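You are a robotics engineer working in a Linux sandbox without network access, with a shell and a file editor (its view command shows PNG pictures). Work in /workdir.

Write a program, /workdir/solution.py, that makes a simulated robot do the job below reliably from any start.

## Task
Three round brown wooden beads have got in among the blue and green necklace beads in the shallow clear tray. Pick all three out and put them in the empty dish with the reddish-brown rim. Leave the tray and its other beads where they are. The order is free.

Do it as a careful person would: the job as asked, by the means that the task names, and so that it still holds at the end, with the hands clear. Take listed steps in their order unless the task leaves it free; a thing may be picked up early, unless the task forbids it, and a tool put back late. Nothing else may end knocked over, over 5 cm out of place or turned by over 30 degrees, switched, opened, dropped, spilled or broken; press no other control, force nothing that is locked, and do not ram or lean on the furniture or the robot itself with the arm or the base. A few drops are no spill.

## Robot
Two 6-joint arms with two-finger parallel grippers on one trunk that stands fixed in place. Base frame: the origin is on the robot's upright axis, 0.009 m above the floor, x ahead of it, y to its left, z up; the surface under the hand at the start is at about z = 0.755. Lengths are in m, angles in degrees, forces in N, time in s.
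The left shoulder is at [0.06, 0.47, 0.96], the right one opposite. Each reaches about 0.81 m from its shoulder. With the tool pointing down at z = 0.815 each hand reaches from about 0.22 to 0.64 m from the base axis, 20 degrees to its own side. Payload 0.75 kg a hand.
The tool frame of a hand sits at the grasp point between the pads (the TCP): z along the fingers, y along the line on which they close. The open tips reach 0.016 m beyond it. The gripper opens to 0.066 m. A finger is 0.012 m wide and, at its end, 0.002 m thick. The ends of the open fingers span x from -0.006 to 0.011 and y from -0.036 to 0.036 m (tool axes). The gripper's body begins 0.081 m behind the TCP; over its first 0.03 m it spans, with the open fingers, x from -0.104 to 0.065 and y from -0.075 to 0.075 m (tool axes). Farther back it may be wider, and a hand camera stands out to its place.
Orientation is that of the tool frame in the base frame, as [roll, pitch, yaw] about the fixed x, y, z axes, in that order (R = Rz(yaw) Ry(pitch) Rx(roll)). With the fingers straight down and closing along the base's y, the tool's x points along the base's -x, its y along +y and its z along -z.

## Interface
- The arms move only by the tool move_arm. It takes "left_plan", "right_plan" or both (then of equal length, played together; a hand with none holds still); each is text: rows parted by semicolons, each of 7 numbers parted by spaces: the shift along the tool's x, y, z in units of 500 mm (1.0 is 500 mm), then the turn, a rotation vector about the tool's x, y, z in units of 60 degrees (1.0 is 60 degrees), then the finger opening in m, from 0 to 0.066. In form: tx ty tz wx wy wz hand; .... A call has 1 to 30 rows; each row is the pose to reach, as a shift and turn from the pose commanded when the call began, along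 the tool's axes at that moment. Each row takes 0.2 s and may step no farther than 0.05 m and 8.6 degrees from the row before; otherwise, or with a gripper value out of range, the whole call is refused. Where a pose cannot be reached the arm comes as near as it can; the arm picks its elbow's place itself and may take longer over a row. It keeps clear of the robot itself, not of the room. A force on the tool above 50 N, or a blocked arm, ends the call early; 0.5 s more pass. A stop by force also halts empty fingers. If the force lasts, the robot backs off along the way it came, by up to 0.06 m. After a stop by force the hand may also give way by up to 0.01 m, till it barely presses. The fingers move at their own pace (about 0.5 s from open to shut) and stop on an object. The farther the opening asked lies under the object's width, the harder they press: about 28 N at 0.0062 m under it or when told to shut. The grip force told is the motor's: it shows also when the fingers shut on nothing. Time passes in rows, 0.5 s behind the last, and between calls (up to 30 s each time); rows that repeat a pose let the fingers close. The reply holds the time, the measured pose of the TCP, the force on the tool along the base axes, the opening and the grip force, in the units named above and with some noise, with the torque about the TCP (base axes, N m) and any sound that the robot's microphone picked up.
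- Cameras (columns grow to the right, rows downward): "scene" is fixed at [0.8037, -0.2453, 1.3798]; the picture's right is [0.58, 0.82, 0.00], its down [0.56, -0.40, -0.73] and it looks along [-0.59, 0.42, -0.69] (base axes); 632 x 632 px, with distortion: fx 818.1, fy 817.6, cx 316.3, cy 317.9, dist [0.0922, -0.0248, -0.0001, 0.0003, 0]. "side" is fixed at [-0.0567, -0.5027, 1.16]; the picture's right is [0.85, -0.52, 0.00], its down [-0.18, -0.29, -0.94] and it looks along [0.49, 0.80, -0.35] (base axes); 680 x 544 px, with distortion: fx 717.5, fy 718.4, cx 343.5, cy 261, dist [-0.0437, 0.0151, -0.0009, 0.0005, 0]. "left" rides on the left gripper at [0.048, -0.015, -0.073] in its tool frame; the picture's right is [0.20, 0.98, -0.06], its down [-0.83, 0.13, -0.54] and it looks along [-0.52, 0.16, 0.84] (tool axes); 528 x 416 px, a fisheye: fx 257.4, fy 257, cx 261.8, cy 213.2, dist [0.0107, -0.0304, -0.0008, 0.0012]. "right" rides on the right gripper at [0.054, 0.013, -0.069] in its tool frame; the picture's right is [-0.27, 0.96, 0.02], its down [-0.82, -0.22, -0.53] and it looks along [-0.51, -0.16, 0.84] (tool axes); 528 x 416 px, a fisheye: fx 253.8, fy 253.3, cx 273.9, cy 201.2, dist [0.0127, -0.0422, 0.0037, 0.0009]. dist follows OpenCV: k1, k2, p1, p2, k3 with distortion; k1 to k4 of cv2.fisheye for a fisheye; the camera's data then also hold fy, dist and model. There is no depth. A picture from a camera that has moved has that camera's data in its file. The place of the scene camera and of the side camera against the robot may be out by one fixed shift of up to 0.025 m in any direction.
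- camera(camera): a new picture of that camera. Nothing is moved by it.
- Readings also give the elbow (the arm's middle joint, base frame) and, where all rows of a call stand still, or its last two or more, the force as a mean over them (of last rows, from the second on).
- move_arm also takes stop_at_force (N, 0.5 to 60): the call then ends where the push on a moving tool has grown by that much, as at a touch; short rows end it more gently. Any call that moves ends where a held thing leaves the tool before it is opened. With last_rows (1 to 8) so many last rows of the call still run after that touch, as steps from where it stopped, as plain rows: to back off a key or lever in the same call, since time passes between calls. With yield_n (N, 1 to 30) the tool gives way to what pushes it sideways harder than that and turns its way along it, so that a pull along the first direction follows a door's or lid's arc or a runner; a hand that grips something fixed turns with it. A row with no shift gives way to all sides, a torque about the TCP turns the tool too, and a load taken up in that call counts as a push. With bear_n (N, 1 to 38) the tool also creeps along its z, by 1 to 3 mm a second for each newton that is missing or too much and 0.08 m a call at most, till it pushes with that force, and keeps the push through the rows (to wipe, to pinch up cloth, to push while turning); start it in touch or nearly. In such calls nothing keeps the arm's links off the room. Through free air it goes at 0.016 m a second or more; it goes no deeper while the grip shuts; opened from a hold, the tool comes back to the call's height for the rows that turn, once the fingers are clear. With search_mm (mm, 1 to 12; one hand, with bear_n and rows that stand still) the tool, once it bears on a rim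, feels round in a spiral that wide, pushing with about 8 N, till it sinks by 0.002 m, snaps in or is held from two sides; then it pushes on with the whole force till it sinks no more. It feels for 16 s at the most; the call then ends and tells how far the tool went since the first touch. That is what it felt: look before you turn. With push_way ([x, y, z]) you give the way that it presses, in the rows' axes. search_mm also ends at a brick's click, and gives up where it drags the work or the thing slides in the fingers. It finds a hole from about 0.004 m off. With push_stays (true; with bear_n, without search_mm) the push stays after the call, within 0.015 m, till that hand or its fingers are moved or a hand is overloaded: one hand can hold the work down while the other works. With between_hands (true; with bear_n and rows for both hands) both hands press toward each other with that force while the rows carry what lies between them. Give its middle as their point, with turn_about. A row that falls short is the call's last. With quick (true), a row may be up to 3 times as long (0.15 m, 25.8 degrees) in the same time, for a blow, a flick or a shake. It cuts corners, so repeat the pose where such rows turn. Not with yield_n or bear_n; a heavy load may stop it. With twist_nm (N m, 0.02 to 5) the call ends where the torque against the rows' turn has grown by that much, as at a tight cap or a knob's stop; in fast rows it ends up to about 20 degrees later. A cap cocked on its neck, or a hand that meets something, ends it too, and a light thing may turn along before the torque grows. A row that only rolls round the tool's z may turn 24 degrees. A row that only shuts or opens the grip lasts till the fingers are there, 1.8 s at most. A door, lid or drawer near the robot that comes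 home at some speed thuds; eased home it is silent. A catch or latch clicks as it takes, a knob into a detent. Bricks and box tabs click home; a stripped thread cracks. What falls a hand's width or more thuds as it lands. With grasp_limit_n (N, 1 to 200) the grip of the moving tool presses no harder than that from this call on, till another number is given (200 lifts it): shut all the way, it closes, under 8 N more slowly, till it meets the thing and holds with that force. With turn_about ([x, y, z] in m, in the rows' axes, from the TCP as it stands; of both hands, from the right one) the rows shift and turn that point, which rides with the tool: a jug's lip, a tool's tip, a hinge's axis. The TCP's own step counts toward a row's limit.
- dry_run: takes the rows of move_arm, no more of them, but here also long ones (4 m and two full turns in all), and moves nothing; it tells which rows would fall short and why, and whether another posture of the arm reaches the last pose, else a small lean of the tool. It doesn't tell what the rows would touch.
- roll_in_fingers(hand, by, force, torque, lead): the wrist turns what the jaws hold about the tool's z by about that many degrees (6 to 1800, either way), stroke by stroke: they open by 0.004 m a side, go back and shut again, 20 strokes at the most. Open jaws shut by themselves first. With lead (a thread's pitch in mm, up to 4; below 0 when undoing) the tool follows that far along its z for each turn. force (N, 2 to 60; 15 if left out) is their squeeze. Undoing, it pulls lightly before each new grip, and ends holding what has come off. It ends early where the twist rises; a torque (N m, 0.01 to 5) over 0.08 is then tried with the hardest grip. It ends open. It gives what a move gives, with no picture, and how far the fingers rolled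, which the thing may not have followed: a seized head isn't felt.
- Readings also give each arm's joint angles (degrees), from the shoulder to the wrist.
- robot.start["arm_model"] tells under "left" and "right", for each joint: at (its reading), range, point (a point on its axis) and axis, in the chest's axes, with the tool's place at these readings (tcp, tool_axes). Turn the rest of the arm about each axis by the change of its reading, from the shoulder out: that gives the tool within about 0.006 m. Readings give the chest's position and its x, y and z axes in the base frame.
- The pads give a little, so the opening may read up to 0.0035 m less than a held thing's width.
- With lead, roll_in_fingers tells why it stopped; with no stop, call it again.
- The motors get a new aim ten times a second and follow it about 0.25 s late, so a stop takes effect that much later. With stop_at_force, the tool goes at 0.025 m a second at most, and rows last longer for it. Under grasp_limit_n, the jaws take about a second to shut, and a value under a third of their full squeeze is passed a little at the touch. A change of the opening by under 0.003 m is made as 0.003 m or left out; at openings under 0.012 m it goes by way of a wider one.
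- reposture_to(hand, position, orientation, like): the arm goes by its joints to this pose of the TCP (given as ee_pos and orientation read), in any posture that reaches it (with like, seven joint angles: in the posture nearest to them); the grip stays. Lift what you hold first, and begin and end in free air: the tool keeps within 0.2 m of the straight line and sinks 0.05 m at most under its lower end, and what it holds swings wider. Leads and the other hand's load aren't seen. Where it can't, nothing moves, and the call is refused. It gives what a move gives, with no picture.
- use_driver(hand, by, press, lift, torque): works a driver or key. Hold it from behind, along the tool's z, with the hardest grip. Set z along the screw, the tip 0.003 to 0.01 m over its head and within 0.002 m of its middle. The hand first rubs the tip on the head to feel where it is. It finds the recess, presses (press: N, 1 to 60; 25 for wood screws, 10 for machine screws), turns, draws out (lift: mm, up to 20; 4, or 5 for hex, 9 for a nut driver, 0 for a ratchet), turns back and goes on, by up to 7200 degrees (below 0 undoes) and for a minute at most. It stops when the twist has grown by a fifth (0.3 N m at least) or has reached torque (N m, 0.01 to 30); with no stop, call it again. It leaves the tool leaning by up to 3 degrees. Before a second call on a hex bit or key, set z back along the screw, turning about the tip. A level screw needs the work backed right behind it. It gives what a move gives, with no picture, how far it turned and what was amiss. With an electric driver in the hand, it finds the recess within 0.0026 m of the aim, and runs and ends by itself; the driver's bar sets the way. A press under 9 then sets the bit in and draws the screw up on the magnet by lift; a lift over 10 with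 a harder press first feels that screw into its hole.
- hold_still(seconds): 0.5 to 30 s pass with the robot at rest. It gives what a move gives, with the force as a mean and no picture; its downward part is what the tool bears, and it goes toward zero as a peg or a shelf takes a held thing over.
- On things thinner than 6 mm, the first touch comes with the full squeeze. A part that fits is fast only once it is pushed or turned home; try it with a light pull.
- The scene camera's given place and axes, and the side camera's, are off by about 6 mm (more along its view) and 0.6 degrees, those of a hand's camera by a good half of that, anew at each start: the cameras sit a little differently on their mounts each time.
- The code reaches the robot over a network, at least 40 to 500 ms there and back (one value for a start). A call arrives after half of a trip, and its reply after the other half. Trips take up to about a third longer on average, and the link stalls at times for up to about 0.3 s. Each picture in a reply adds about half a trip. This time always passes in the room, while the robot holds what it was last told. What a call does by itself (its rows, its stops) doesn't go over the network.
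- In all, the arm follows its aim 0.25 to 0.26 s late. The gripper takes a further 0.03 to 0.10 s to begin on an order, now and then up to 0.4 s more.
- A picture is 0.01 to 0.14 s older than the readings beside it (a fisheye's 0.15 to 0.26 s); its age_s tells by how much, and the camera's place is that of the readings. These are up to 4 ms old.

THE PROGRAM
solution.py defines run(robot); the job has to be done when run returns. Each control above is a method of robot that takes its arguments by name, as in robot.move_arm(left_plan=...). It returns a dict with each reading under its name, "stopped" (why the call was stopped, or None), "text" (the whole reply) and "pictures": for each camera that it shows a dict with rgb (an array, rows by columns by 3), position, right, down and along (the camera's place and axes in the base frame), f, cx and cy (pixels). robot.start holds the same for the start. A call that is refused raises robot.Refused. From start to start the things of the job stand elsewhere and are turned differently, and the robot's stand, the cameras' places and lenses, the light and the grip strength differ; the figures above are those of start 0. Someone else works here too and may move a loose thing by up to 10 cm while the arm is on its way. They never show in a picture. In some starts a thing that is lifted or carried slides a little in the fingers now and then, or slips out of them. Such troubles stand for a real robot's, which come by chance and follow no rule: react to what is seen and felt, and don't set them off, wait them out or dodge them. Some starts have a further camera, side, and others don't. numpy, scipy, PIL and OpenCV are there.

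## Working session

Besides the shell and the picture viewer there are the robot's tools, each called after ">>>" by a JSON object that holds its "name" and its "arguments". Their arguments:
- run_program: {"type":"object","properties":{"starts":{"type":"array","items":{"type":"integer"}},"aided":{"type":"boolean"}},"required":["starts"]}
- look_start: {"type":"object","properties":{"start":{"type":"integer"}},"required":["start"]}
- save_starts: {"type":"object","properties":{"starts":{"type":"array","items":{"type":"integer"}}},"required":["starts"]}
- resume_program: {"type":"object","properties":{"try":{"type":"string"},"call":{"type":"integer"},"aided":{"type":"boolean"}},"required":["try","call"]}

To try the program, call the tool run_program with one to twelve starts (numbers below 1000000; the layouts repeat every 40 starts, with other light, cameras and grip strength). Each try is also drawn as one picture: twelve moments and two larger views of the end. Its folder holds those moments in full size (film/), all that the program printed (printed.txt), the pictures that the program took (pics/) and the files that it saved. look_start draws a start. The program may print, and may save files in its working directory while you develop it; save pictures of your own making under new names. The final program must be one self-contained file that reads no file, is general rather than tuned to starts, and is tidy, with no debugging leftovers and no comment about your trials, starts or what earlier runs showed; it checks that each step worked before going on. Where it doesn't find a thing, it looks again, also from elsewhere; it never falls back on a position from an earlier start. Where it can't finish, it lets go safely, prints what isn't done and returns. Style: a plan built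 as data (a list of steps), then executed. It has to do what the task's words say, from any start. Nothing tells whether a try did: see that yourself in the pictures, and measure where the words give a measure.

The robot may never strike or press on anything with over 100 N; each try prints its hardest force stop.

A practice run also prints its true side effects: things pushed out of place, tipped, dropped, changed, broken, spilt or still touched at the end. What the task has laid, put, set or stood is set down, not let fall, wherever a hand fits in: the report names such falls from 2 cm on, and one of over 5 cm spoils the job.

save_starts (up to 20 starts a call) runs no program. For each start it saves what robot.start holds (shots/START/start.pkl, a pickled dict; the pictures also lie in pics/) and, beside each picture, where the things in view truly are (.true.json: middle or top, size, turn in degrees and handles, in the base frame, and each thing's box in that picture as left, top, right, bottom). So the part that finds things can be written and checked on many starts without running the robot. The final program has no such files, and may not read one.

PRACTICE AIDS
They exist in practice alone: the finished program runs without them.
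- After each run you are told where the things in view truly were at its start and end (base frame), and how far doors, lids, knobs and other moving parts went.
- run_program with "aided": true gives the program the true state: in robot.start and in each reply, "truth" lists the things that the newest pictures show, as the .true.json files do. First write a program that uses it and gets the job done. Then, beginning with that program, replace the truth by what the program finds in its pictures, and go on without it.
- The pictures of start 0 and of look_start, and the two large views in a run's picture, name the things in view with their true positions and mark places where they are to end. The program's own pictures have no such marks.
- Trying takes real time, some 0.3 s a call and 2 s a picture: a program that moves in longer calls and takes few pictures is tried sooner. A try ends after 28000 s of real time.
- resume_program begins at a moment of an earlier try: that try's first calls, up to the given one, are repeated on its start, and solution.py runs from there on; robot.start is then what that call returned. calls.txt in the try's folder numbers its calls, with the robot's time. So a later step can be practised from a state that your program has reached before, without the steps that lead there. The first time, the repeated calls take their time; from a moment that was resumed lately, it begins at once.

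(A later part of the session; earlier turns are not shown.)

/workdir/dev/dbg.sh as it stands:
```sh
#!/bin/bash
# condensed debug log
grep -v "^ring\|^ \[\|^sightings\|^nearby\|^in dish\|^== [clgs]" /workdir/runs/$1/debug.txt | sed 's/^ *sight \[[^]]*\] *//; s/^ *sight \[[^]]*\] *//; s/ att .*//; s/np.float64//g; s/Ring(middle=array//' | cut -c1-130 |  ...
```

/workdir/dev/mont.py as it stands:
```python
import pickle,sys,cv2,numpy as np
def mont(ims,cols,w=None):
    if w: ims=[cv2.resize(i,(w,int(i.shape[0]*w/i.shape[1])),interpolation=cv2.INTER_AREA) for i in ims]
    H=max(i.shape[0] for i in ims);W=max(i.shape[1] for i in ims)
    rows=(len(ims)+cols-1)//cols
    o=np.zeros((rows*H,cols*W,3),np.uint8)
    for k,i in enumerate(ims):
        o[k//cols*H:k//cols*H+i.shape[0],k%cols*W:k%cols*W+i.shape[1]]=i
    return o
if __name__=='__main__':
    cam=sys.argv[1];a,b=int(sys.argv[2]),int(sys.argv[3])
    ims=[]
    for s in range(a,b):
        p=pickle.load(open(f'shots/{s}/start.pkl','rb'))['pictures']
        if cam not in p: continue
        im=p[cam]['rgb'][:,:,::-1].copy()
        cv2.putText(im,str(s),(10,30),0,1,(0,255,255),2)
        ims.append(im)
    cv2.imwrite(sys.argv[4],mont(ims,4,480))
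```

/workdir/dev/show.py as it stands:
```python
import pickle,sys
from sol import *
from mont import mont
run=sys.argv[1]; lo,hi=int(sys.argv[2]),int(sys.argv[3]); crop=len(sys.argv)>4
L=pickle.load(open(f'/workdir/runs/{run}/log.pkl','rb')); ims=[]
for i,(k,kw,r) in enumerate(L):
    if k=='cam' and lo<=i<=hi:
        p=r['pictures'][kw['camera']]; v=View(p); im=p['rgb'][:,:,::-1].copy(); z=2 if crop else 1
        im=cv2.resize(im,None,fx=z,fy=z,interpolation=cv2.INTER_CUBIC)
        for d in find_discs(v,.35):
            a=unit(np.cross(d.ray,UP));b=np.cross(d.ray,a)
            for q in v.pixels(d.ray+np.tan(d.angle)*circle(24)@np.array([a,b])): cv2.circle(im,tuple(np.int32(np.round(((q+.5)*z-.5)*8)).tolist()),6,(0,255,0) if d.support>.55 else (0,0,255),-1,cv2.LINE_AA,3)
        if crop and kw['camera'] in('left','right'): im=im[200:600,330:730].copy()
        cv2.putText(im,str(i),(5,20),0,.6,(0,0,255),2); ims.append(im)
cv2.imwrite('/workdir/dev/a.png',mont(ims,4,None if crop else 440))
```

>>> {"name": "run_program", "arguments": {"starts": [1009,20417,333333,4242,517281,68012,770125,8808,912346,150030,27183,314159]}}

```text
start 1009: the program ran to its end; ended at 369 s after 168 calls; force stops 0; side effects: none; picture: runs/014_start1009/film.png
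truly, at the start (base frame, m): wooden bead middle [0.715, 0.141, 0.88], turned -2.0 degrees; sorting dish top [0.426, -0.044, 0.873], turned 155.0 degrees; wooden bead middle [0.695, 0.182, 0.88], turned 24.0 degrees; wooden bead middle [0.72, 0.195, 0.88], turned -159.0 degrees; bead tray middle [0.704, 0.166, 0.877], turned 15.0 degrees; sorting dish middle [0.426, -0.044, 0.883], turned 155.0 degrees; pearl bead middle [0.582, -0.218, 0.875], turned -115.0 degrees; faceted bead middle [0.582, -0.232, 0.876], turned -14.0 degrees; oval bead middle [0.592, -0.224, 0.878], turned -51.0 degrees; speckled bead middle [0.604, -0.22, 0.876], turned 23.0 degrees; beading line middle [0.653, 0.052, 0.871]; bead box middle [0.61, -0.228, 0.885], turned -88.0 degrees; faceted bead middle [0.676, 0.13, 0.875], turned 37.0 degrees; pearl bead middle [0.614, -0.221, 0.875], turned 60.0 degrees; small crystal bead middle [0.68, 0.179, 0.873], turned 15.0 degrees; large pearl bead middle [0.657, 0.327, 0.88], turned 26.0 degrees
truly, at the end (base frame, m): wooden bead middle [0.412, -0.031, 0.884], turned 20.0 degrees; sorting dish top [0.428, -0.044, 0.873], turned 154.0 degrees; wooden bead middle [0.449, -0.042, 0.884], turned 12.0 degrees; wooden bead middle [0.409, -0.067, 0.884], turned -138.0 degrees; bead tray middle [0.705, 0.166, 0.877], turned 15.0 degrees; tare key of the scale middle [0.568, 0.513, 0.889], slid to -0.0 (shut 0.0, open 0.002); power key of the scale middle [0.616, 0.573, 0.889], slid to -0.0 (shut 0.0, open 0.002)
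truly, parts that move: tare key of the scale slides from 0 (shut) to 2 (open) mm: -0 at the start, -0 to -0 on the way, -0 at the end; power key of the scale slides from 0 (shut) to 2 (open) mm: -0 at the start, -0 to -0 on the way, -0 at the end
Done: all three wooden beads lie in the dish.
SUMMARY calls 169 time 368.8 cpu 12 []

start 20417: the program ran to its end; ended at 262 s after 154 calls; force stops 0; side effects: none; picture: runs/014_start20417/film.png
truly, at the start (base frame, m): wooden bead middle [0.412, -0.082, 0.756], turned 54.0 degrees; sorting dish top [0.316, -0.242, 0.75], turned -45.0 degrees; wooden bead middle [0.372, -0.077, 0.756], turned -49.0 degrees; wooden bead middle [0.378, -0.047, 0.756], turned -110.0 degrees; bead tray middle [0.388, -0.078, 0.753], turned 71.0 degrees; sorting dish middle [0.316, -0.242, 0.758], turned -45.0 degrees; faceted bead middle [0.391, -0.344, 0.752], turned -4.0 degrees; crystal bead middle [0.379, -0.346, 0.751], turned -41.0 degrees; pearl bead middle [0.4, -0.348, 0.751], turned 33.0 degrees; pearl bead middle [0.386, -0.351, 0.751], turned -142.0 degrees; pearl bead middle [0.393, -0.353, 0.751], turned 80.0 degrees; speckled bead middle [0.38, -0.357, 0.752], turned 70.0 degrees; small crystal bead middle [0.374, -0.351, 0.749], turned 33.0 degrees; pearl bead middle [0.388, -0.359, 0.751], turned 144.0 degrees; small crystal bead middle [0.4, -0.355, 0.749], turned 107.0 degrees; crystal bead middle [0.396, -0.361, 0.751], turned 70.0 degrees
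truly, at the end (base frame, m): wooden bead middle [0.334, -0.227, 0.758], turned 118.0 degrees; sorting dish top [0.317, -0.24, 0.75], turned -45.0 degrees; wooden bead middle [0.311, -0.234, 0.758], turned -14.0 degrees; wooden bead middle [0.301, -0.261, 0.758], turned -51.0 degrees; bead tray middle [0.388, -0.077, 0.753], turned 70.0 degrees; power key of the scale middle [0.378, 0.343, 0.764], slid to -0.0 (shut 0.0, open 0.001); faceted bead middle [0.38, -0.384, 0.752], turned -4.0 degrees; oval bead middle [0.387, -0.375, 0.754], turned -41.0 degrees; pearl bead middle [0.39, -0.384, 0.751], turned 43.0 degrees; pearl bead middle [0.378, -0.372, 0.751], turned -105.0 degrees; pearl bead middle [0.374, -0.365, 0.751], turned -31.0 degrees; bead box middle [0.404, -0.376, 0.759], turned -78.0 degrees; pearl bead middle [0.382, -0.365, 0.751], turned 107.0 degrees; arm of the pliers middle [0.399, -0.582, 0.75], turned to 0.0 degrees (shut 0.0, open 30.0); pearl bead middle [0.39, -0.366, 0.751], turned -179.0 degrees; speckled bead middle [0.397, -0.37, 0.752], turned 33.0 degrees
truly, parts that move: power key of the scale slides from 0 (shut) to 1 (open) mm: -0 at the start, -0 to -0 on the way, -0 at the end; arm of the pliers turns from 0 (shut) to 30 (open) degrees: 0 at the start, 0 to 0 on the way, 0 at the end
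Done: all three wooden beads lie in the dish.
SUMMARY calls 155 time 261.6 cpu 14 []

start 333333: the program ran to its end; ended at 359 s after 172 calls; force stops 0; side effects: none; picture: runs/014_start333333/film.png
truly, at the start (base frame, m): wooden bead middle [0.287, 0.096, 0.723], turned -42.0 degrees; sorting dish top [0.414, 0.388, 0.718], turned 134.0 degrees; wooden bead middle [0.249, 0.109, 0.723], turned -75.0 degrees; wooden bead middle [0.257, 0.137, 0.723], turned -103.0 degrees; bead tray middle [0.265, 0.105, 0.721], turned 58.0 degrees; faceted bead middle [0.269, 0.065, 0.72], turned 81.0 degrees; small crystal bead middle [0.267, 0.101, 0.717], turned 44.0 degrees; small crystal bead middle [0.261, 0.1, 0.717], turned 88.0 degrees; small crystal bead middle [0.275, 0.106, 0.717], turned 48.0 degrees; speckled bead middle [0.299, 0.115, 0.72], turned -41.0 degrees; small crystal bead middle [0.285, 0.11, 0.717], turned 48.0 degrees; small crystal bead middle [0.241, 0.098, 0.717], turned 59.0 degrees; small crystal bead middle [0.274, 0.114, 0.717], turned 63.0 degrees; pearl bead middle [0.307, 0.118, 0.719], turned 49.0 degrees; speckled bead middle [0.303, 0.126, 0.72], turned -10.0 degrees; crystal bead middle [0.288, 0.128, 0.719], turned 54.0 degrees
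truly, at the end (base frame, m): wooden bead middle [0.441, 0.38, 0.726], turned -12.0 degrees; sorting dish top [0.413, 0.389, 0.718], turned 134.0 degrees; wooden bead middle [0.41, 0.375, 0.726], turned -88.0 degrees; wooden bead middle [0.392, 0.398, 0.726], turned -68.0 degrees; bead tray middle [0.264, 0.106, 0.721], turned 58.0 degrees; crystal bead middle [0.337, 0.407, 0.718], turned -79.0 degrees; large pearl bead middle [0.207, 0.444, 0.723], turned 132.0 degrees; large pearl bead middle [0.199, 0.453, 0.723], turned 58.0 degrees; large pearl bead middle [0.203, 0.433, 0.723], turned -53.0 degrees; large pearl bead middle [0.196, 0.442, 0.723], turned -16.0 degrees; resin pendant middle [0.373, 0.536, 0.717], turned -73.0 degrees; start key of the ultraviolet lamp middle [0.365, 0.677, 0.784], slid to -0.0 (shut 0.0, open 0.001); large pearl bead middle [0.199, 0.422, 0.723], turned 169.0 degrees; large pearl bead middle [0.188, 0.451, 0.723], turned -53.0 degrees; large pearl bead middle [0.192, 0.431, 0.723], turned -154.0 degrees; large pearl bead middle [0.184, 0.44, 0.723], turned -117.0 degrees
truly, parts that move: start key of the ultraviolet lamp slides from 0 (shut) to 1 (open) mm: -0 at the start, -0 to -0 on the way, -0 at the end
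Done: all three wooden beads lie in the dish.
SUMMARY calls 173 time 358.4 cpu 12 []

start 4242: the program ran to its end; ended at 300 s after 153 calls; force stops 0; side effects: none; picture: runs/014_start4242/film.png
truly, at the start (base frame, m): wooden bead middle [0.509, 0.017, 0.735], turned -122.0 degrees; sorting dish top [0.346, -0.179, 0.729], turned 43.0 degrees; wooden bead middle [0.54, 0.037, 0.735], turned 103.0 degrees; wooden bead middle [0.547, -0.011, 0.735], turned 147.0 degrees; bead tray middle [0.532, 0.014, 0.732], turned -105.0 degrees; sorting dish middle [0.346, -0.179, 0.737], turned 43.0 degrees; beading line middle [0.481, -0.081, 0.727]; small crystal bead middle [0.486, -0.094, 0.728], turned 36.0 degrees; small crystal bead middle [0.489, -0.098, 0.728], turned 61.0 degrees; crystal bead middle [0.452, -0.242, 0.73], turned -60.0 degrees; large pearl bead middle [0.452, 0.172, 0.735], turned 12.0 degrees; large pearl bead middle [0.451, 0.183, 0.735], turned 49.0 degrees; speckled bead middle [0.449, -0.253, 0.731], turned 51.0 degrees; pearl bead middle [0.495, -0.103, 0.729], turned 18.0 degrees; large pearl bead middle [0.464, 0.157, 0.735], turned 49.0 degrees; large pearl bead middle [0.463, 0.168, 0.735], turned 123.0 degrees
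truly, at the end (base frame, m): wooden bead middle [0.343, -0.171, 0.738], turned -156.0 degrees; sorting dish top [0.347, -0.181, 0.729], turned 43.0 degrees; wooden bead middle [0.338, -0.202, 0.738], turned 125.0 degrees; wooden bead middle [0.355, -0.183, 0.737], turned 94.0 degrees; bead tray middle [0.531, 0.014, 0.732], turned -106.0 degrees; lid middle [0.531, 0.573, 0.907], turned -52.0 degrees; tweezers middle [0.454, -0.412, 0.73], turned 18.0 degrees; leaf of the tweezers middle [0.447, -0.409, 0.73], turned to -0.0 degrees (shut 0.0, open 5.0); tare key of the scale middle [0.445, 0.385, 0.743], slid to -0.0 (shut 0.0, open 0.001); bottle of distilled water middle [0.531, 0.573, 0.818], turned -52.0 degrees; power key of the scale middle [0.489, 0.435, 0.743], slid to -0.0 (shut 0.0, open 0.001); chain-nose pliers middle [0.501, -0.504, 0.73], turned -47.0 degrees; arm of the pliers middle [0.509, -0.475, 0.73], turned to 0.0 degrees (shut 0.0, open 30.0); bead scale middle [0.5, 0.381, 0.736], turned -131.0 degrees; pearl bead middle [0.45, -0.281, 0.73], turned 24.0 degrees; pearl bead middle [0.48, -0.308, 0.73], turned -97.0 degrees
truly, parts that move: leaf of the tweezers turns from 0 (shut) to 5 (open) degrees: -0 at the start, -0 to -0 on the way, -0 at the end; arm of the pliers turns from 0 (shut) to 30 (open) degrees: 0 at the start, 0 to 0 on the way, 0 at the end; tare key of the scale slides from 0 (shut) to 1 (open) mm: -0 at the start, -0 to -0 on the way, -0 at the end; power key of the scale slides from 0 (shut) to 1 (open) mm: -0 at the start, -0 to -0 on the way, -0 at the end
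Done: all three wooden beads lie in the dish.
SUMMARY calls 154 time 300.1 cpu 12 []

start 517281: the program ran to its end; ended at 286 s after 148 calls; force stops 0; side effects: none; picture: runs/014_start517281/film.png
truly, at the start (base frame, m): wooden bead middle [0.454, 0.02, 0.704], turned 59.0 degrees; sorting dish top [0.344, -0.18, 0.698], turned 127.0 degrees; wooden bead middle [0.475, -0.015, 0.704], turned -178.0 degrees; wooden bead middle [0.453, -0.02, 0.704], turned -178.0 degrees; bead tray middle [0.465, -0.002, 0.702], turned -161.0 degrees; sorting dish middle [0.344, -0.18, 0.706], turned 127.0 degrees; crystal bead middle [0.394, -0.295, 0.699], turned -67.0 degrees; small crystal bead middle [0.387, -0.297, 0.698], turned 7.0 degrees; speckled bead middle [0.389, -0.305, 0.7], turned 44.0 degrees; small crystal bead middle [0.382, -0.303, 0.698], turned 118.0 degrees; pearl bead middle [0.381, -0.31, 0.699], turned -57.0 degrees; faceted bead middle [0.406, -0.298, 0.7], turned -30.0 degrees; pearl bead middle [0.398, -0.302, 0.699], turned -168.0 degrees; pearl bead middle [0.388, -0.314, 0.699], turned 81.0 degrees; pearl bead middle [0.396, -0.31, 0.699], turned 118.0 degrees; pearl bead middle [0.404, -0.307, 0.699], turned 54.0 degrees
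truly, at the end (base frame, m): wooden bead middle [0.366, -0.159, 0.706], turned 12.0 degrees; sorting dish top [0.353, -0.171, 0.698], turned 127.0 degrees; wooden bead middle [0.342, -0.159, 0.706], turned 145.0 degrees; wooden bead middle [0.341, -0.188, 0.706], turned -94.0 degrees; bead tray middle [0.465, -0.002, 0.702], turned -160.0 degrees; power key of the scale middle [0.418, 0.352, 0.713], slid to -0.0 (shut 0.0, open 0.001); arm of the pliers middle [0.42, -0.546, 0.699], turned to 0.0 degrees (shut 0.0, open 30.0); leaf of the tweezers middle [0.442, -0.494, 0.699], turned to -0.0 degrees (shut 0.0, open 5.0); tweezers middle [0.449, -0.498, 0.699], turned 7.0 degrees; pearl bead middle [0.415, -0.366, 0.699], turned -104.0 degrees; chain-nose pliers middle [0.439, -0.572, 0.699], turned 4.0 degrees; faceted bead middle [0.378, -0.33, 0.7], turned -30.0 degrees; pearl bead middle [0.387, -0.335, 0.699], turned 17.0 degrees; oval bead middle [0.388, -0.325, 0.702], turned -67.0 degrees; bead box middle [0.404, -0.333, 0.707], turned -104.0 degrees; crystal bead middle [0.421, -0.352, 0.699], turned -104.0 degrees
truly, parts that move: power key of the scale slides from 0 (shut) to 1 (open) mm: -0 at the start, -0 to -0 on the way, -0 at the end; arm of the pliers turns from 0 (shut) to 30 (open) degrees: 0 at the start, 0 to 0 on the way, 0 at the end; leaf of the tweezers turns from 0 (shut) to 5 (open) degrees: -0 at the start, -0 to -0 on the way, -0 at the end
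Done: all three wooden beads lie in the dish.
SUMMARY calls 149 time 286.1 cpu 12 []

start 68012: the program ran to its end; ended at 268 s after 151 calls; force stops 0; side effects: none; picture: runs/014_start68012/film.png
truly, at the start (base frame, m): wooden bead middle [0.406, 0.036, 0.739], turned 128.0 degrees; sorting dish top [0.314, -0.133, 0.733], turned 81.0 degrees; wooden bead middle [0.406, 0.084, 0.739], turned -21.0 degrees; wooden bead middle [0.428, 0.068, 0.739], turned -31.0 degrees; bead tray middle [0.408, 0.06, 0.737], turned -14.0 degrees; large pearl bead middle [0.386, 0.232, 0.739], turned 51.0 degrees; large pearl bead middle [0.385, 0.243, 0.739], turned 125.0 degrees; large pearl bead middle [0.374, 0.247, 0.739], turned 14.0 degrees; large pearl bead middle [0.403, 0.246, 0.739], turned -161.0 degrees; large pearl bead middle [0.393, 0.251, 0.739], turned -124.0 degrees; pearl dish middle [0.386, 0.248, 0.742], turned -60.0 degrees; large pearl bead middle [0.382, 0.254, 0.739], turned -87.0 degrees; large pearl bead middle [0.372, 0.258, 0.739], turned 51.0 degrees; large pearl bead middle [0.402, 0.258, 0.739], turned -23.0 degrees; large pearl bead middle [0.391, 0.262, 0.739], turned 14.0 degrees; large pearl bead middle [0.38, 0.266, 0.739], turned -23.0 degrees
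truly, at the end (base frame, m): wooden bead middle [0.336, -0.149, 0.742], turned 164.0 degrees; sorting dish top [0.316, -0.137, 0.733], turned 81.0 degrees; wooden bead middle [0.308, -0.129, 0.741], turned 21.0 degrees; wooden bead middle [0.306, -0.159, 0.742], turned -13.0 degrees; bead tray middle [0.408, 0.06, 0.737], turned -14.0 degrees; power key of the scale middle [0.375, 0.444, 0.747], slid to -0.0 (shut 0.0, open 0.001); lid middle [0.512, 0.659, 0.903], turned -108.0 degrees; tare key of the scale middle [0.38, 0.376, 0.747], slid to -0.0 (shut 0.0, open 0.001); bead scale middle [0.421, 0.413, 0.74], turned -86.0 degrees; bottle of distilled water middle [0.512, 0.659, 0.818], turned -108.0 degrees; large pearl bead middle [0.389, 0.273, 0.739], turned 88.0 degrees; start key of the ultrasonic cleaner middle [0.608, 0.543, 0.831], slid to -0.0 (shut 0.0, open 0.001); large pearl bead middle [0.38, 0.266, 0.739], turned -23.0 degrees; large pearl bead middle [0.372, 0.258, 0.739], turned 51.0 degrees; large pearl bead middle [0.4, 0.269, 0.739], turned 162.0 degrees; large pearl bead middle [0.391, 0.262, 0.739], turned 14.0 degrees
truly, parts that move: power key of the scale slides from 0 (shut) to 1 (open) mm: -0 at the start, -0 to -0 on the way, -0 at the end; tare key of the scale slides from 0 (shut) to 1 (open) mm: -0 at the start, -0 to -0 on the way, -0 at the end; start key of the ultrasonic cleaner slides from 0 (shut) to 1 (open) mm: -0 at the start, -0 to -0 on the way, -0 at the end
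Done: all three wooden beads lie in the dish.
SUMMARY calls 152 time 267.5 cpu 13 []

start 770125: the program ran to its end; ended at 689 s after 436 calls; force stops 2, the hardest at 50 N; side effects: bead blue was pushed out of place; bead tray was pushed out of place; bead aqua was pushed out of place; bead tray was to be left alone; picture: runs/014_start770125/film.png
truly, at the start (base frame, m): wooden bead middle [0.634, 0.132, 0.799], turned -47.0 degrees; sorting dish top [0.387, -0.094, 0.793], turned -99.0 degrees; wooden bead middle [0.616, 0.092, 0.799], turned 127.0 degrees; wooden bead middle [0.598, 0.109, 0.799], turned -148.0 degrees; bead tray middle [0.622, 0.109, 0.797], turned 144.0 degrees; sorting dish middle [0.387, -0.094, 0.802], turned -99.0 degrees; large pearl bead middle [0.552, 0.279, 0.799], turned -17.0 degrees; large pearl bead middle [0.563, 0.285, 0.799], turned 57.0 degrees; large pearl bead middle [0.563, 0.298, 0.799], turned -54.0 degrees; large pearl bead middle [0.574, 0.267, 0.799], turned 131.0 degrees; pearl dish middle [0.569, 0.285, 0.802], turned -128.0 degrees; large pearl bead middle [0.575, 0.279, 0.799], turned 168.0 degrees; large pearl bead middle [0.574, 0.292, 0.799], turned -155.0 degrees; large pearl bead middle [0.573, 0.305, 0.799], turned -17.0 degrees; crystal bead middle [0.579, -0.217, 0.794], turned -49.0 degrees; pearl bead middle [0.57, -0.237, 0.794], turned -39.0 degrees
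truly, at the end (base frame, m): wooden bead middle [0.6, 0.08, 0.8], turned -51.0 degrees; sorting dish top [0.387, -0.094, 0.793], turned -99.0 degrees; wooden bead middle [0.65, 0.027, 0.8], turned -171.0 degrees; wooden bead middle [0.377, -0.119, 0.802], turned -85.0 degrees; bead tray middle [0.616, 0.05, 0.797], turned 165.0 degrees; tare key of the scale middle [0.522, 0.538, 0.809], slid to -0.0 (shut 0.0, open 0.002); bead scale middle [0.583, 0.527, 0.801], turned -138.0 degrees; power key of the scale middle [0.578, 0.588, 0.809], slid to -0.0 (shut 0.0, open 0.002)
truly, parts that move: tare key of the scale slides from 0 (shut) to 2 (open) mm: -0 at the start, -0 to -0 on the way, -0 at the end; power key of the scale slides from 0 (shut) to 2 (open) mm: -0 at the start, -0 to -0 on the way, -0 at the end
Not done: 2 of the wooden beads are not in the dish.
SUMMARY calls 437 time 688.5 cpu 45 ['49 grip: stopped in row 2 (left hand): the held thing left the tool; the comman', '71 grip: there is no bead between the fingers', '95 grip: there is no bead between the fingers', '115 grip: there is no bead between the fingers', '147 grip: stopped in row 2 (left hand): the force on the tool passed its limit a', '200 grip: there is no bead between the fingers', '221 grip: there is no bead between the fingers', '241 grip: there is no bead between the fingers', '266 grip: there is no bead between the fingers', '290 grip: there is no bead between the fingers', '318 grip: there is no bead between the fingers', '341 grip: there is no bead between the fingers', '365 grip: there is no bead between the fingers', '385 close in: stopped in row 4 (left hand): the force on the tool passed its limit a', '409 grip: there is no bead between the fingers', '433 grip: there is no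 bead between the fingers']

start 8808: the program ran to its end; ended at 308 s after 147 calls; force stops 0; side effects: none; picture: runs/014_start8808/film.png
truly, at the start (base frame, m): wooden bead middle [0.36, 0.366, 0.658], turned 69.0 degrees; sorting dish top [0.324, 0.127, 0.653], turned 153.0 degrees; wooden bead middle [0.321, 0.361, 0.658], turned 69.0 degrees; wooden bead middle [0.325, 0.383, 0.659], turned 69.0 degrees; bead tray middle [0.337, 0.365, 0.657], turned 85.0 degrees; sorting dish middle [0.324, 0.127, 0.661], turned 153.0 degrees; crystal bead middle [0.347, 0.395, 0.654], turned 81.0 degrees; speckled bead middle [0.361, 0.4, 0.655], turned 14.0 degrees; speckled bead middle [0.363, 0.389, 0.655], turned -14.0 degrees; faceted bead middle [0.359, 0.331, 0.655], turned 108.0 degrees; crystal bead middle [0.381, 0.409, 0.653], turned 160.0 degrees; large pearl bead middle [0.113, 0.465, 0.659], turned 163.0 degrees; large pearl bead middle [0.119, 0.475, 0.659], turned -59.0 degrees; large pearl bead middle [0.123, 0.486, 0.659], turned 126.0 degrees; large pearl bead middle [0.107, 0.475, 0.659], turned -160.0 degrees; large pearl bead middle [0.112, 0.485, 0.659], turned -22.0 degrees
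truly, at the end (base frame, m): wooden bead middle [0.309, 0.113, 0.661], turned 24.0 degrees; sorting dish top [0.322, 0.126, 0.653], turned 153.0 degrees; wooden bead middle [0.309, 0.142, 0.661], turned -12.0 degrees; wooden bead middle [0.34, 0.134, 0.661], turned 108.0 degrees; bead tray middle [0.338, 0.361, 0.657], turned 85.0 degrees; resin pendant middle [0.357, 0.524, 0.652], turned -48.0 degrees; crystal bead middle [0.348, 0.392, 0.654], turned 81.0 degrees; speckled bead middle [0.362, 0.397, 0.655], turned 15.0 degrees; small crystal bead middle [0.341, 0.39, 0.653], turned 116.0 degrees; speckled bead middle [0.363, 0.386, 0.655], turned 166.0 degrees; pearl bead middle [0.369, 0.392, 0.655], turned 79.0 degrees; crystal bead middle [0.381, 0.409, 0.653], turned 160.0 degrees; small crystal bead middle [0.342, 0.374, 0.653], turned 90.0 degrees; small crystal bead middle [0.347, 0.368, 0.653], turned 75.0 degrees; small crystal bead middle [0.337, 0.356, 0.653], turned 115.0 degrees; small crystal bead middle [0.32, 0.346, 0.653], turned 86.0 degrees
Done: all three wooden beads lie in the dish.
SUMMARY calls 148 time 308.2 cpu 13 []

start 912346: the program ran to its end; ended at 320 s after 167 calls; force stops 0; side effects: none; picture: runs/014_start912346/film.png
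truly, at the start (base frame, m): wooden bead middle [0.445, 0.125, 0.711], turned 134.0 degrees; sorting dish top [0.293, -0.1, 0.706], turned -23.0 degrees; wooden bead middle [0.428, 0.089, 0.711], turned 102.0 degrees; wooden bead middle [0.412, 0.104, 0.711], turned -109.0 degrees; bead tray middle [0.433, 0.104, 0.709], turned 143.0 degrees; tare key of the scale middle [0.44, 0.337, 0.72], slid to -0.0 (shut 0.0, open 0.001); crystal bead middle [0.43, 0.167, 0.706], turned -144.0 degrees; large pearl bead middle [0.499, 0.217, 0.711], turned -38.0 degrees; large pearl bead middle [0.494, 0.198, 0.711], turned -1.0 degrees; large pearl bead middle [0.506, 0.225, 0.711], turned -1.0 degrees; large pearl bead middle [0.502, 0.206, 0.711], turned 73.0 degrees; pearl bead middle [0.424, 0.148, 0.707], turned 135.0 degrees; speckled bead middle [0.417, 0.144, 0.708], turned 74.0 degrees; large pearl bead middle [0.51, 0.215, 0.711], turned -139.0 degrees; pearl dish middle [0.507, 0.208, 0.714], turned -112.0 degrees; speckled bead middle [0.427, 0.14, 0.708], turned 43.0 degrees
truly, at the end (base frame, m): wooden bead middle [0.305, -0.125, 0.714], turned -165.0 degrees; sorting dish top [0.294, -0.1, 0.706], turned -23.0 degrees; wooden bead middle [0.302, -0.093, 0.714], turned 161.0 degrees; wooden bead middle [0.27, -0.108, 0.714], turned -82.0 degrees; bead tray middle [0.431, 0.102, 0.709], turned 142.0 degrees; power key of the scale middle [0.4, 0.392, 0.72], slid to -0.0 (shut 0.0, open 0.001); leaf of the tweezers middle [0.409, -0.416, 0.707], turned to -0.0 degrees (shut 0.0, open 5.0); tweezers middle [0.418, -0.417, 0.707], turned 29.0 degrees; bead scale middle [0.456, 0.391, 0.713], turned -54.0 degrees; tare key of the scale middle [0.44, 0.337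, 0.72], slid to -0.0 (shut 0.0, open 0.001); chain-nose pliers middle [0.512, -0.499, 0.706], turned -15.0 degrees; arm of the pliers middle [0.504, -0.47, 0.706], turned to -0.0 degrees (shut 0.0, open 30.0); lid middle [0.603, 0.671, 0.885], turned -36.0 degrees; faceted bead middle [0.459, -0.295, 0.708], turned -20.0 degrees; oval bead middle [0.468, -0.288, 0.709], turned -57.0 degrees; pearl bead middle [0.458, -0.275, 0.707], turned -47.0 degrees
truly, parts that move: tare key of the scale slides from 0 (shut) to 1 (open) mm: -0 at the start, -0 to -0 on the way, -0 at the end; leaf of the tweezers turns from 0 (shut) to 5 (open) degrees: -0 at the start, -0 to -0 on the way, -0 at the end; arm of the pliers turns from 0 (shut) to 30 (open) degrees: -0 at the start, -0 to -0 on the way, -0 at the end; power key of the scale slides from 0 (shut) to 1 (open) mm: -0 at the start, -0 to -0 on the way, -0 at the end
Done: all three wooden beads lie in the dish.
SUMMARY calls 168 time 320.0 cpu 14 []

start 150030: the program ran to its end; ended at 285 s after 157 calls; force stops 0; side effects: none; picture: runs/014_start150030/film.png
truly, at the start (base frame, m): wooden bead middle [0.619, 0.087, 0.862], turned -55.0 degrees; sorting dish top [0.471, 0.036, 0.856], turned 138.0 degrees; wooden bead middle [0.639, 0.126, 0.862], turned 50.0 degrees; wooden bead middle [0.667, 0.113, 0.862], turned -45.0 degrees; bead tray middle [0.633, 0.109, 0.859], turned -38.0 degrees; sorting dish middle [0.471, 0.036, 0.866], turned 138.0 degrees; large pearl bead middle [0.545, 0.267, 0.862], turned 10.0 degrees; large pearl bead middle [0.546, 0.289, 0.862], turned -27.0 degrees; large pearl bead middle [0.552, 0.278, 0.862], turned 84.0 degrees; pearl dish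 middle [0.557, 0.281, 0.866], turned -101.0 degrees; large pearl bead middle [0.552, 0.3, 0.862], turned 10.0 degrees; large pearl bead middle [0.558, 0.289, 0.862], turned -128.0 degrees; large pearl bead middle [0.565, 0.278, 0.862], turned -165.0 degrees; large pearl bead middle [0.57, 0.266, 0.862], turned 158.0 degrees; large pearl bead middle [0.565, 0.3, 0.862], turned -64.0 degrees; large pearl bead middle [0.571, 0.289, 0.862], turned -27.0 degrees
truly, at the end (base frame, m): wooden bead middle [0.481, 0.038, 0.866], turned 32.0 degrees; sorting dish top [0.474, 0.032, 0.856], turned 138.0 degrees; wooden bead middle [0.489, 0.018, 0.865], turned 10.0 degrees; wooden bead middle [0.453, 0.047, 0.865], turned 24.0 degrees; bead tray middle [0.634, 0.109, 0.859], turned -38.0 degrees; tare key of the scale middle [0.573, 0.485, 0.871], slid to -0.0 (shut 0.0, open 0.002); large pearl bead middle [0.552, 0.3, 0.862], turned 10.0 degrees; large pearl bead middle [0.546, 0.289, 0.862], turned -27.0 degrees
truly, parts that move: tare key of the scale slides from 0 (shut) to 2 (open) mm: -0 at the start, -0 to -0 on the way, -0 at the end
Done: all three wooden beads lie in the dish.
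SUMMARY calls 158 time 284.9 cpu 14 []

start 27183: the program ran to its end; ended at 271 s after 147 calls; force stops 0; side effects: none; picture: runs/014_start27183/film.png
truly, at the start (base frame, m): wooden bead middle [0.414, 0.462, 0.752], turned 130.0 degrees; sorting dish top [0.326, 0.174, 0.746], turned 138.0 degrees; wooden bead middle [0.414, 0.421, 0.752], turned -34.0 degrees; wooden bead middle [0.393, 0.428, 0.752], turned 152.0 degrees; bead tray middle [0.412, 0.437, 0.749], turned 169.0 degrees; speckled bead middle [0.379, 0.466, 0.748], turned 100.0 degrees; crystal bead middle [0.383, 0.451, 0.747], turned 165.0 degrees; speckled bead middle [0.391, 0.467, 0.748], turned 69.0 degrees; pearl bead middle [0.385, 0.473, 0.747], turned 161.0 degrees; crystal bead middle [0.372, 0.487, 0.746], turned -125.0 degrees; small crystal bead middle [0.384, 0.444, 0.745], turned -160.0 degrees; small crystal bead middle [0.401, 0.455, 0.745], turned 159.0 degrees; small crystal bead middle [0.401, 0.443, 0.745], turned 174.0 degrees; small crystal bead middle [0.408, 0.447, 0.745], turned 159.0 degrees; small crystal bead middle [0.416, 0.441, 0.745], turned 155.0 degrees; small crystal bead middle [0.418, 0.436, 0.745], turned -161.0 degrees
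truly, at the end (base frame, m): wooden bead middle [0.309, 0.188, 0.755], turned 6.0 degrees; sorting dish top [0.33, 0.169, 0.746], turned 138.0 degrees; wooden bead middle [0.346, 0.151, 0.755], turned -14.0 degrees; wooden bead middle [0.325, 0.161, 0.755], turned 95.0 degrees; bead tray middle [0.412, 0.437, 0.749], turned 169.0 degrees; speckled bead middle [0.379, 0.466, 0.748], turned 99.0 degrees; crystal bead middle [0.372, 0.487, 0.746], turned -125.0 degrees; crystal bead middle [0.383, 0.451, 0.747], turned 165.0 degrees; pearl bead middle [0.385, 0.473, 0.747], turned 160.0 degrees; speckled bead middle [0.391, 0.467, 0.748], turned 69.0 degrees; small crystal bead middle [0.384, 0.444, 0.745], turned -160.0 degrees; small crystal bead middle [0.401, 0.455, 0.745], turned 159.0 degrees; small crystal bead middle [0.401, 0.443, 0.745], turned 173.0 degrees; small crystal bead middle [0.408, 0.447, 0.745], turned 159.0 degrees; small crystal bead middle [0.416, 0.441, 0.745], turned 154.0 degrees; small crystal bead middle [0.418, 0.436, 0.745], turned -161.0 degrees
Done: all three wooden beads lie in the dish.
SUMMARY calls 148 time 270.6 cpu 15 []

start 314159: the program ran to its end; ended at 318 s after 174 calls; force stops 0; side effects: none; picture: runs/014_start314159/film.png
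truly, at the start (base frame, m): wooden bead middle [0.665, -0.35, 0.788], turned -116.0 degrees; sorting dish top [0.43, -0.35, 0.781], turned -9.0 degrees; wooden bead middle [0.664, -0.309, 0.788], turned -127.0 degrees; wooden bead middle [0.685, -0.316, 0.788], turned -152.0 degrees; bead tray middle [0.666, -0.326, 0.785], turned -10.0 degrees; sorting dish middle [0.43, -0.35, 0.79], turned -9.0 degrees; lid middle [0.689, 0.348, 0.978], turned -27.0 degrees; small crystal bead middle [0.584, -0.394, 0.78], turned 39.0 degrees; pearl bead middle [0.589, -0.404, 0.781], turned -164.0 degrees; beading line middle [0.584, -0.376, 0.781]; oval bead middle [0.52, -0.596, 0.786], turned -58.0 degrees; crystal bead middle [0.599, -0.409, 0.781], turned 43.0 degrees; pearl bead middle [0.606, -0.413, 0.781], turned 72.0 degrees; flower pendant middle [0.603, -0.478, 0.782], turned -90.0 degrees; oval bead middle [0.61, -0.457, 0.783], turned -4.0 degrees; faceted bead middle [0.612, -0.445, 0.783], turned -18.0 degrees
truly, at the end (base frame, m): wooden bead middle [0.407, -0.358, 0.79], turned -175.0 degrees; sorting dish top [0.432, -0.349, 0.781], turned -9.0 degrees; wooden bead middle [0.449, -0.345, 0.791], turned -156.0 degrees; wooden bead middle [0.422, -0.345, 0.791], turned -133.0 degrees; bead tray middle [0.666, -0.326, 0.784], turned -10.0 degrees; sorting dish middle [0.432, -0.349, 0.79], turned -9.0 degrees; oval bead middle [0.52, -0.596, 0.786], turned -58.0 degrees; bead box middle [0.536, -0.602, 0.792], turned -95.0 degrees; lid middle [0.689, 0.348, 0.978], turned -27.0 degrees; small crystal bead middle [0.584, -0.394, 0.78], turned 39.0 degrees; pearl bead middle [0.589, -0.404, 0.781], turned -164.0 degrees; beading line middle [0.584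, -0.376, 0.781]; flower pendant middle [0.603, -0.478, 0.782], turned -90.0 degrees; crystal bead middle [0.599, -0.409, 0.781], turned 43.0 degrees; oval bead middle [0.61, -0.457, 0.783], turned -4.0 degrees; faceted bead middle [0.612, -0.445, 0.783], turned -18.0 degrees
Done: all three wooden beads lie in the dish.
SUMMARY calls 175 time 317.5 cpu 14 []
```

```bash
cd /workdir/dev; head -22 ../runs/014_start770125/debug.txt | cut -c1-220; ./dbg.sh 014_start770125 | grep -v "^grasp\|^tray\|^== " | cut -c1-260 | head -60
```

```text
== locate 0
rings [(array([ 0.4  , -0.08 ,  0.835]), 0.61), (array([ 0.376, -0.096,  0.835]), 0.54), (array([ 0.406, -0.094,  0.835]), 0.3), (array([ 0.394, -0.106,  0.835]), 0.44)]
group [0.622 0.109 0.82 ] dish Ring(middle=array([ 0.4  , -0.08 ,  0.835]), radius=np.float64(0.055999999999999994), score=0.610046923160553)
== choose the arm 0
arm left [np.float64(0.698), np.float64(0.837)]
== calibrate 2
nearby [0.6109 0.104  0.824 ]
nearby [0.6091 0.1041 0.82  ]
finger fits [[-0.9979  3.4831  2.265  -3.3953 -1.9402  2.0055]
 [-1.0538  3.35    2.2714 -4.5544 -1.0381  1.3695]]
sightings [[0, 1, 2], [0, 2, 1], [0, 1, 2], [0, 1, 2], [0, 2, 1], [0, 1, 2]]
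fit [[0.5724 0.1193 0.7722]
 [0.6048 0.1436 0.7714]
 [0.5898 0.1048 0.7717]] w 18.11 [-0.0008  1.7563  2.8658 -0.0479  2.1423  0.5356] [-3.0495  0.1451 -0.5319] scatter 0.85
== inspect the dish 17
ring Ring(middle=array([ 0.367 , -0.0785,  0.7868]), radius=np.float64(0.053899999999999976), score=0.6255127787590027)
ring Ring(middle=array([ 0.366 , -0.0755,  0.7868]), radius=np.float64(0.053899999999999976), score=0.7198359370231628)
dish [ 0.367  -0.0768  0.7875] scatter 1.19
in dish Ring(middle=array([ 0.367 , -0.0768,  0.7875]), radius=np.float64(0.053505018106125055), score=0.8904301524162292) []
== survey 21
nearby [0.5897 0.1226 0.7718]
sightings [[0, 1, 2], [0, 2, 1], [0, 2, 1]]
group [0.622 0.109 0.82 ] dish ([ 0.4  , -0.08 ,  0.835]), radius=(0.055999999999999994), score=0.610046923160553)
arm left [(0.698), (0.837)]
finger fits [[-0.9979  3.4831  2.265  -3.3953 -1.9402  2.0055]
fit [[0.5724 0.1193 0.7722]
dish [ 0.367  -0.0768  0.7875] scatter 1.19
fit [[0.5731 0.119  0.7719]
room [3.9, 2.0, 1.2]
0.03 [-1. 0.6 0.5] 0.015 [ 1.1 -1.1 1.6] 0.015 [ 1.2 -1.4 -0.1] 0.015 [-0.1 1.3 -2. ] 0.015 [-2.8 1.1 -0.7] 0.015 [-0.9 0.6 -0.6] 0.007 [0.4 0.1 0.5] 0.0 [-0.6 1.1 0.5] !! call 49 stopped in row 2 (left hand): the held thing left the tool; the commanded pose i
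grip: stopped in row 2 (left hand): the held thing left the tool; the commanded pose is now the measured one
fit [[0.573  0.1037 0.773 ]
room [3.9, 1.5, 0.8]
0.03 [-0.2 -1. -0.1] 0.015 [ 0.1 -1.6 -0.4] 0.015 [0.4 0. 0.1] 0.007 [-0.3 0. 0.2] 0.0 [ 0.1 0.3 -0.3] grip: there is no bead between the fingers
fit [[0.5728 0.0848 0.7704]
room [2.3, 4.0, 3.2]
0.03 [-3.8 -0.8 0. ] 0.03 [ 0.2 0.1 -1.1] 0.015 [4.1 0.7 3.4] 0.015 [ 0.3 -0.9 -0.4] 0.007 [-0.6 -0.1 0.7] 0.0 [-0.2 0.1 -0.4] grip: there is no bead between the fingers
fit [[0.5691 0.0839 0.7712]
room [2.9, 13.0, 1000.0]
0.03 [-0.2 0.7 0.5] 0.015 [ 0.8 -0.4 0.8] 0.007 [ 0.2 0.5 -0.9] 0.0 [-0.6 0.1 0.7] grip: there is no bead between the fingers
fit [[0.5693 0.0838 0.7703]
room [1.5, 22.0, 1000.0]
0.03 [ 1.1 1.2 -0.2] 0.015 [1.1 3.1 1.5] 0.015 [0. 0.7 0.3] 0.007 [ 1.2 1.1 -0.2] 0.0 [ 0.4 -1.2 3.2] 0.0 [-0.1 -2.5 1.4] 0.0 [ 0.3 -0.2 -2.5] 0.0 [ 0.3 -2. 4.1] 0.0 [ 0.5 -4. 8. ] 0.0 [ 0.1 -3. 1.5] !! call 147 stopped in row 2 (left hand): the force on the t
grip: stopped in row 2 (left hand): the force on the tool passed its limit at 50 N (the readings are from after the stop); the com
spot [ -9.214  -22.2445 -11.943 ] [18. -0. -0.]
11.3 9.0 6.6 2.4 0.9 -0.9 -3.3 -4.7 -5.5 -5.7 dish [ 0.3668 -0.0751  0.7873] scatter 0.32
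fit [[0.6034 0.1237 0.7697]
room [3.0, 14.2, 1000.0]
0.03 [ 2. -1.8 1.2] 0.015 [ 3.3 -1.6 -4.1] 0.015 [-0.9 -1.8 1.4] 0.015 [-2.2 0.3 1.9] 0.015 [0.4 0.2 0.2] 0.007 [ 1.4 -1.4 0.6] 0.0 [-4. 2. 6.2] 0.0 [-0.2 1.1 0.4] grip: there is no bead between the fingers
fit [[0.5718 0.0973 0.7713]
room [5.7, 3.7, 1000.0]
0.03 [-0.1 -0.8 0.2] 0.015 [0.5 0.3 0.3] 0.007 [ 0. -0.1 0.5] 0.0 [ 1.5 0.2 -0.5] grip: there is no bead between the fingers
fit [[0.5733 0.0957 0.7721]
room [2.1, 3.9, 1000.0]
0.03 [-1. -1.5 0.5] 0.015 [ 0.8 0.9 -0.1] 0.007 [0.7 0.1 0.7] 0.0 [-0.1 -0.4 -0. ] grip: there is no bead between the fingers
fit [[0.573  0.0953 0.7704]
room [1.7, 12.0, 1000.0]
0.03 [-1. 3.2 3.3] 0.03 [ 0.5 0.7 -0.2] 0.015 [ 1. -0.9 0.6] 0.007 [ 0.9 -2.3 0.3] 0.007 [ 0.6 -0.8 -0.5] 0.0 [-0.8 -1.7 -0.3] grip: there is no bead between the fingers
fit [[0.578  0.0902 0.7709]
room [0.8, 11.1, 1000.0]
0.03 [ 1.2 -2.7 1.8] 0.015 [0.9 1.2 0.3] 0.015 [-0.7 1.5 -0.3] 0.015 [-0.4 0.7 -0.5] 0.007 [-0.1 -0. 0.5] 0.0 [ 0.1 0.1 -0.4] grip: there is no bead between the fingers
fit [[0.5733 0.0892 0.7705]
room [2.9, 14.9, 1000.0]
0.03 [-0. -3.3 2.2] 0.03 [ 1.1 -1.7 -0.5] 0.015 [-0.8 2.4 0.2] 0.015 [ 1.2 -0.1 -0.2] 0.007 [-0.5 2. -0.8] 0.007 [ 0.1 0.3 -1. ] 0.0 [-0.1 0.6 1.6] 0.0 [ 0.2 -0.8 -0.6] grip: there is no bead between the fingers
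fit [[0.5722 0.0879 0.7714]
room [2.3, 9.5, 1000.0]
0.03 [0.3 2.7 1.9] 0.015 [ 0.9 -0.3 0.8] 0.007 [ 0.7 -2.2 -0.1] 0.007 [ 0.4 -0.9 -0.3] 0.0 [ 1.3 -1.1 0.9] grip: there is no bead between the fingers
fit [[0.5719 0.0854 0.7692]
room [-2.1, 2.6, 1000.0]
0.03 [-0.1 -1.5 0.5] 0.015 [ 0.6 -0.5 -0.1] 0.007 [-1.7 1.7 -0.5] 0.007 [-1. 1. -2.1] 0.0 [ 0.6 -0.6 1.7] 0.0 [ 0.7 -0.4 0.7] grip: there is no bead between the fingers
fit [[0.5709 0.0856 0.7703]
room [0.9, -1.7, 1000.0]
0.03 [-1.9 2.7 0.9] 0.015 [ 1.8 4.9 -0.3] 0.015 [ 6.2 -8.2 9.4] 0.015 [ 4.7 -3.9 11.7] !! call 385 stopped in row 4 (left hand): the force on the tool passed its limit at 50 N (the readings are from after the stop); t
close in: stopped in row 4 (left hand): the force on the tool passed its limit at 50 N (the readings are from after the stop); the
fit [[0.5711 0.0854 0.7701]
room [-2.4, 1.5, 1000.0]
0.03 [4. 0.6 1.5] 0.03 [ 2.1 1.5 -0.5] 0.015 [-3.4 -0.9 -0.6] 0.015 [-0. 0.2 -0.8] 0.007 [-0.1 -1.3 -0.2] 0.0 [-0.7 -0.2 0.9] grip: there is no bead between the fingers
fit [[0.574  0.0885 0.7708]
room [0.8, 1.7, 1000.0]
0.03 [ 1.9 -1.3 1.2] 0.015 [-1.2 -0.1 -0.7] 0.007 [-0.9 1.6 -1. ] 0.007 [-0.1 0.4 -0.3] 0.0 [ 0.1 -0.1 0.1] grip: there is no bead between the fingers
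Not done: 2 of the wooden beads are not in the dish.
```

```bash
cd /workdir/dev; python show.py 014_start770125 1 30; cp a.png b.png;  python show.py 014_start770125 36 70 crop
```

```text
(no output)
```

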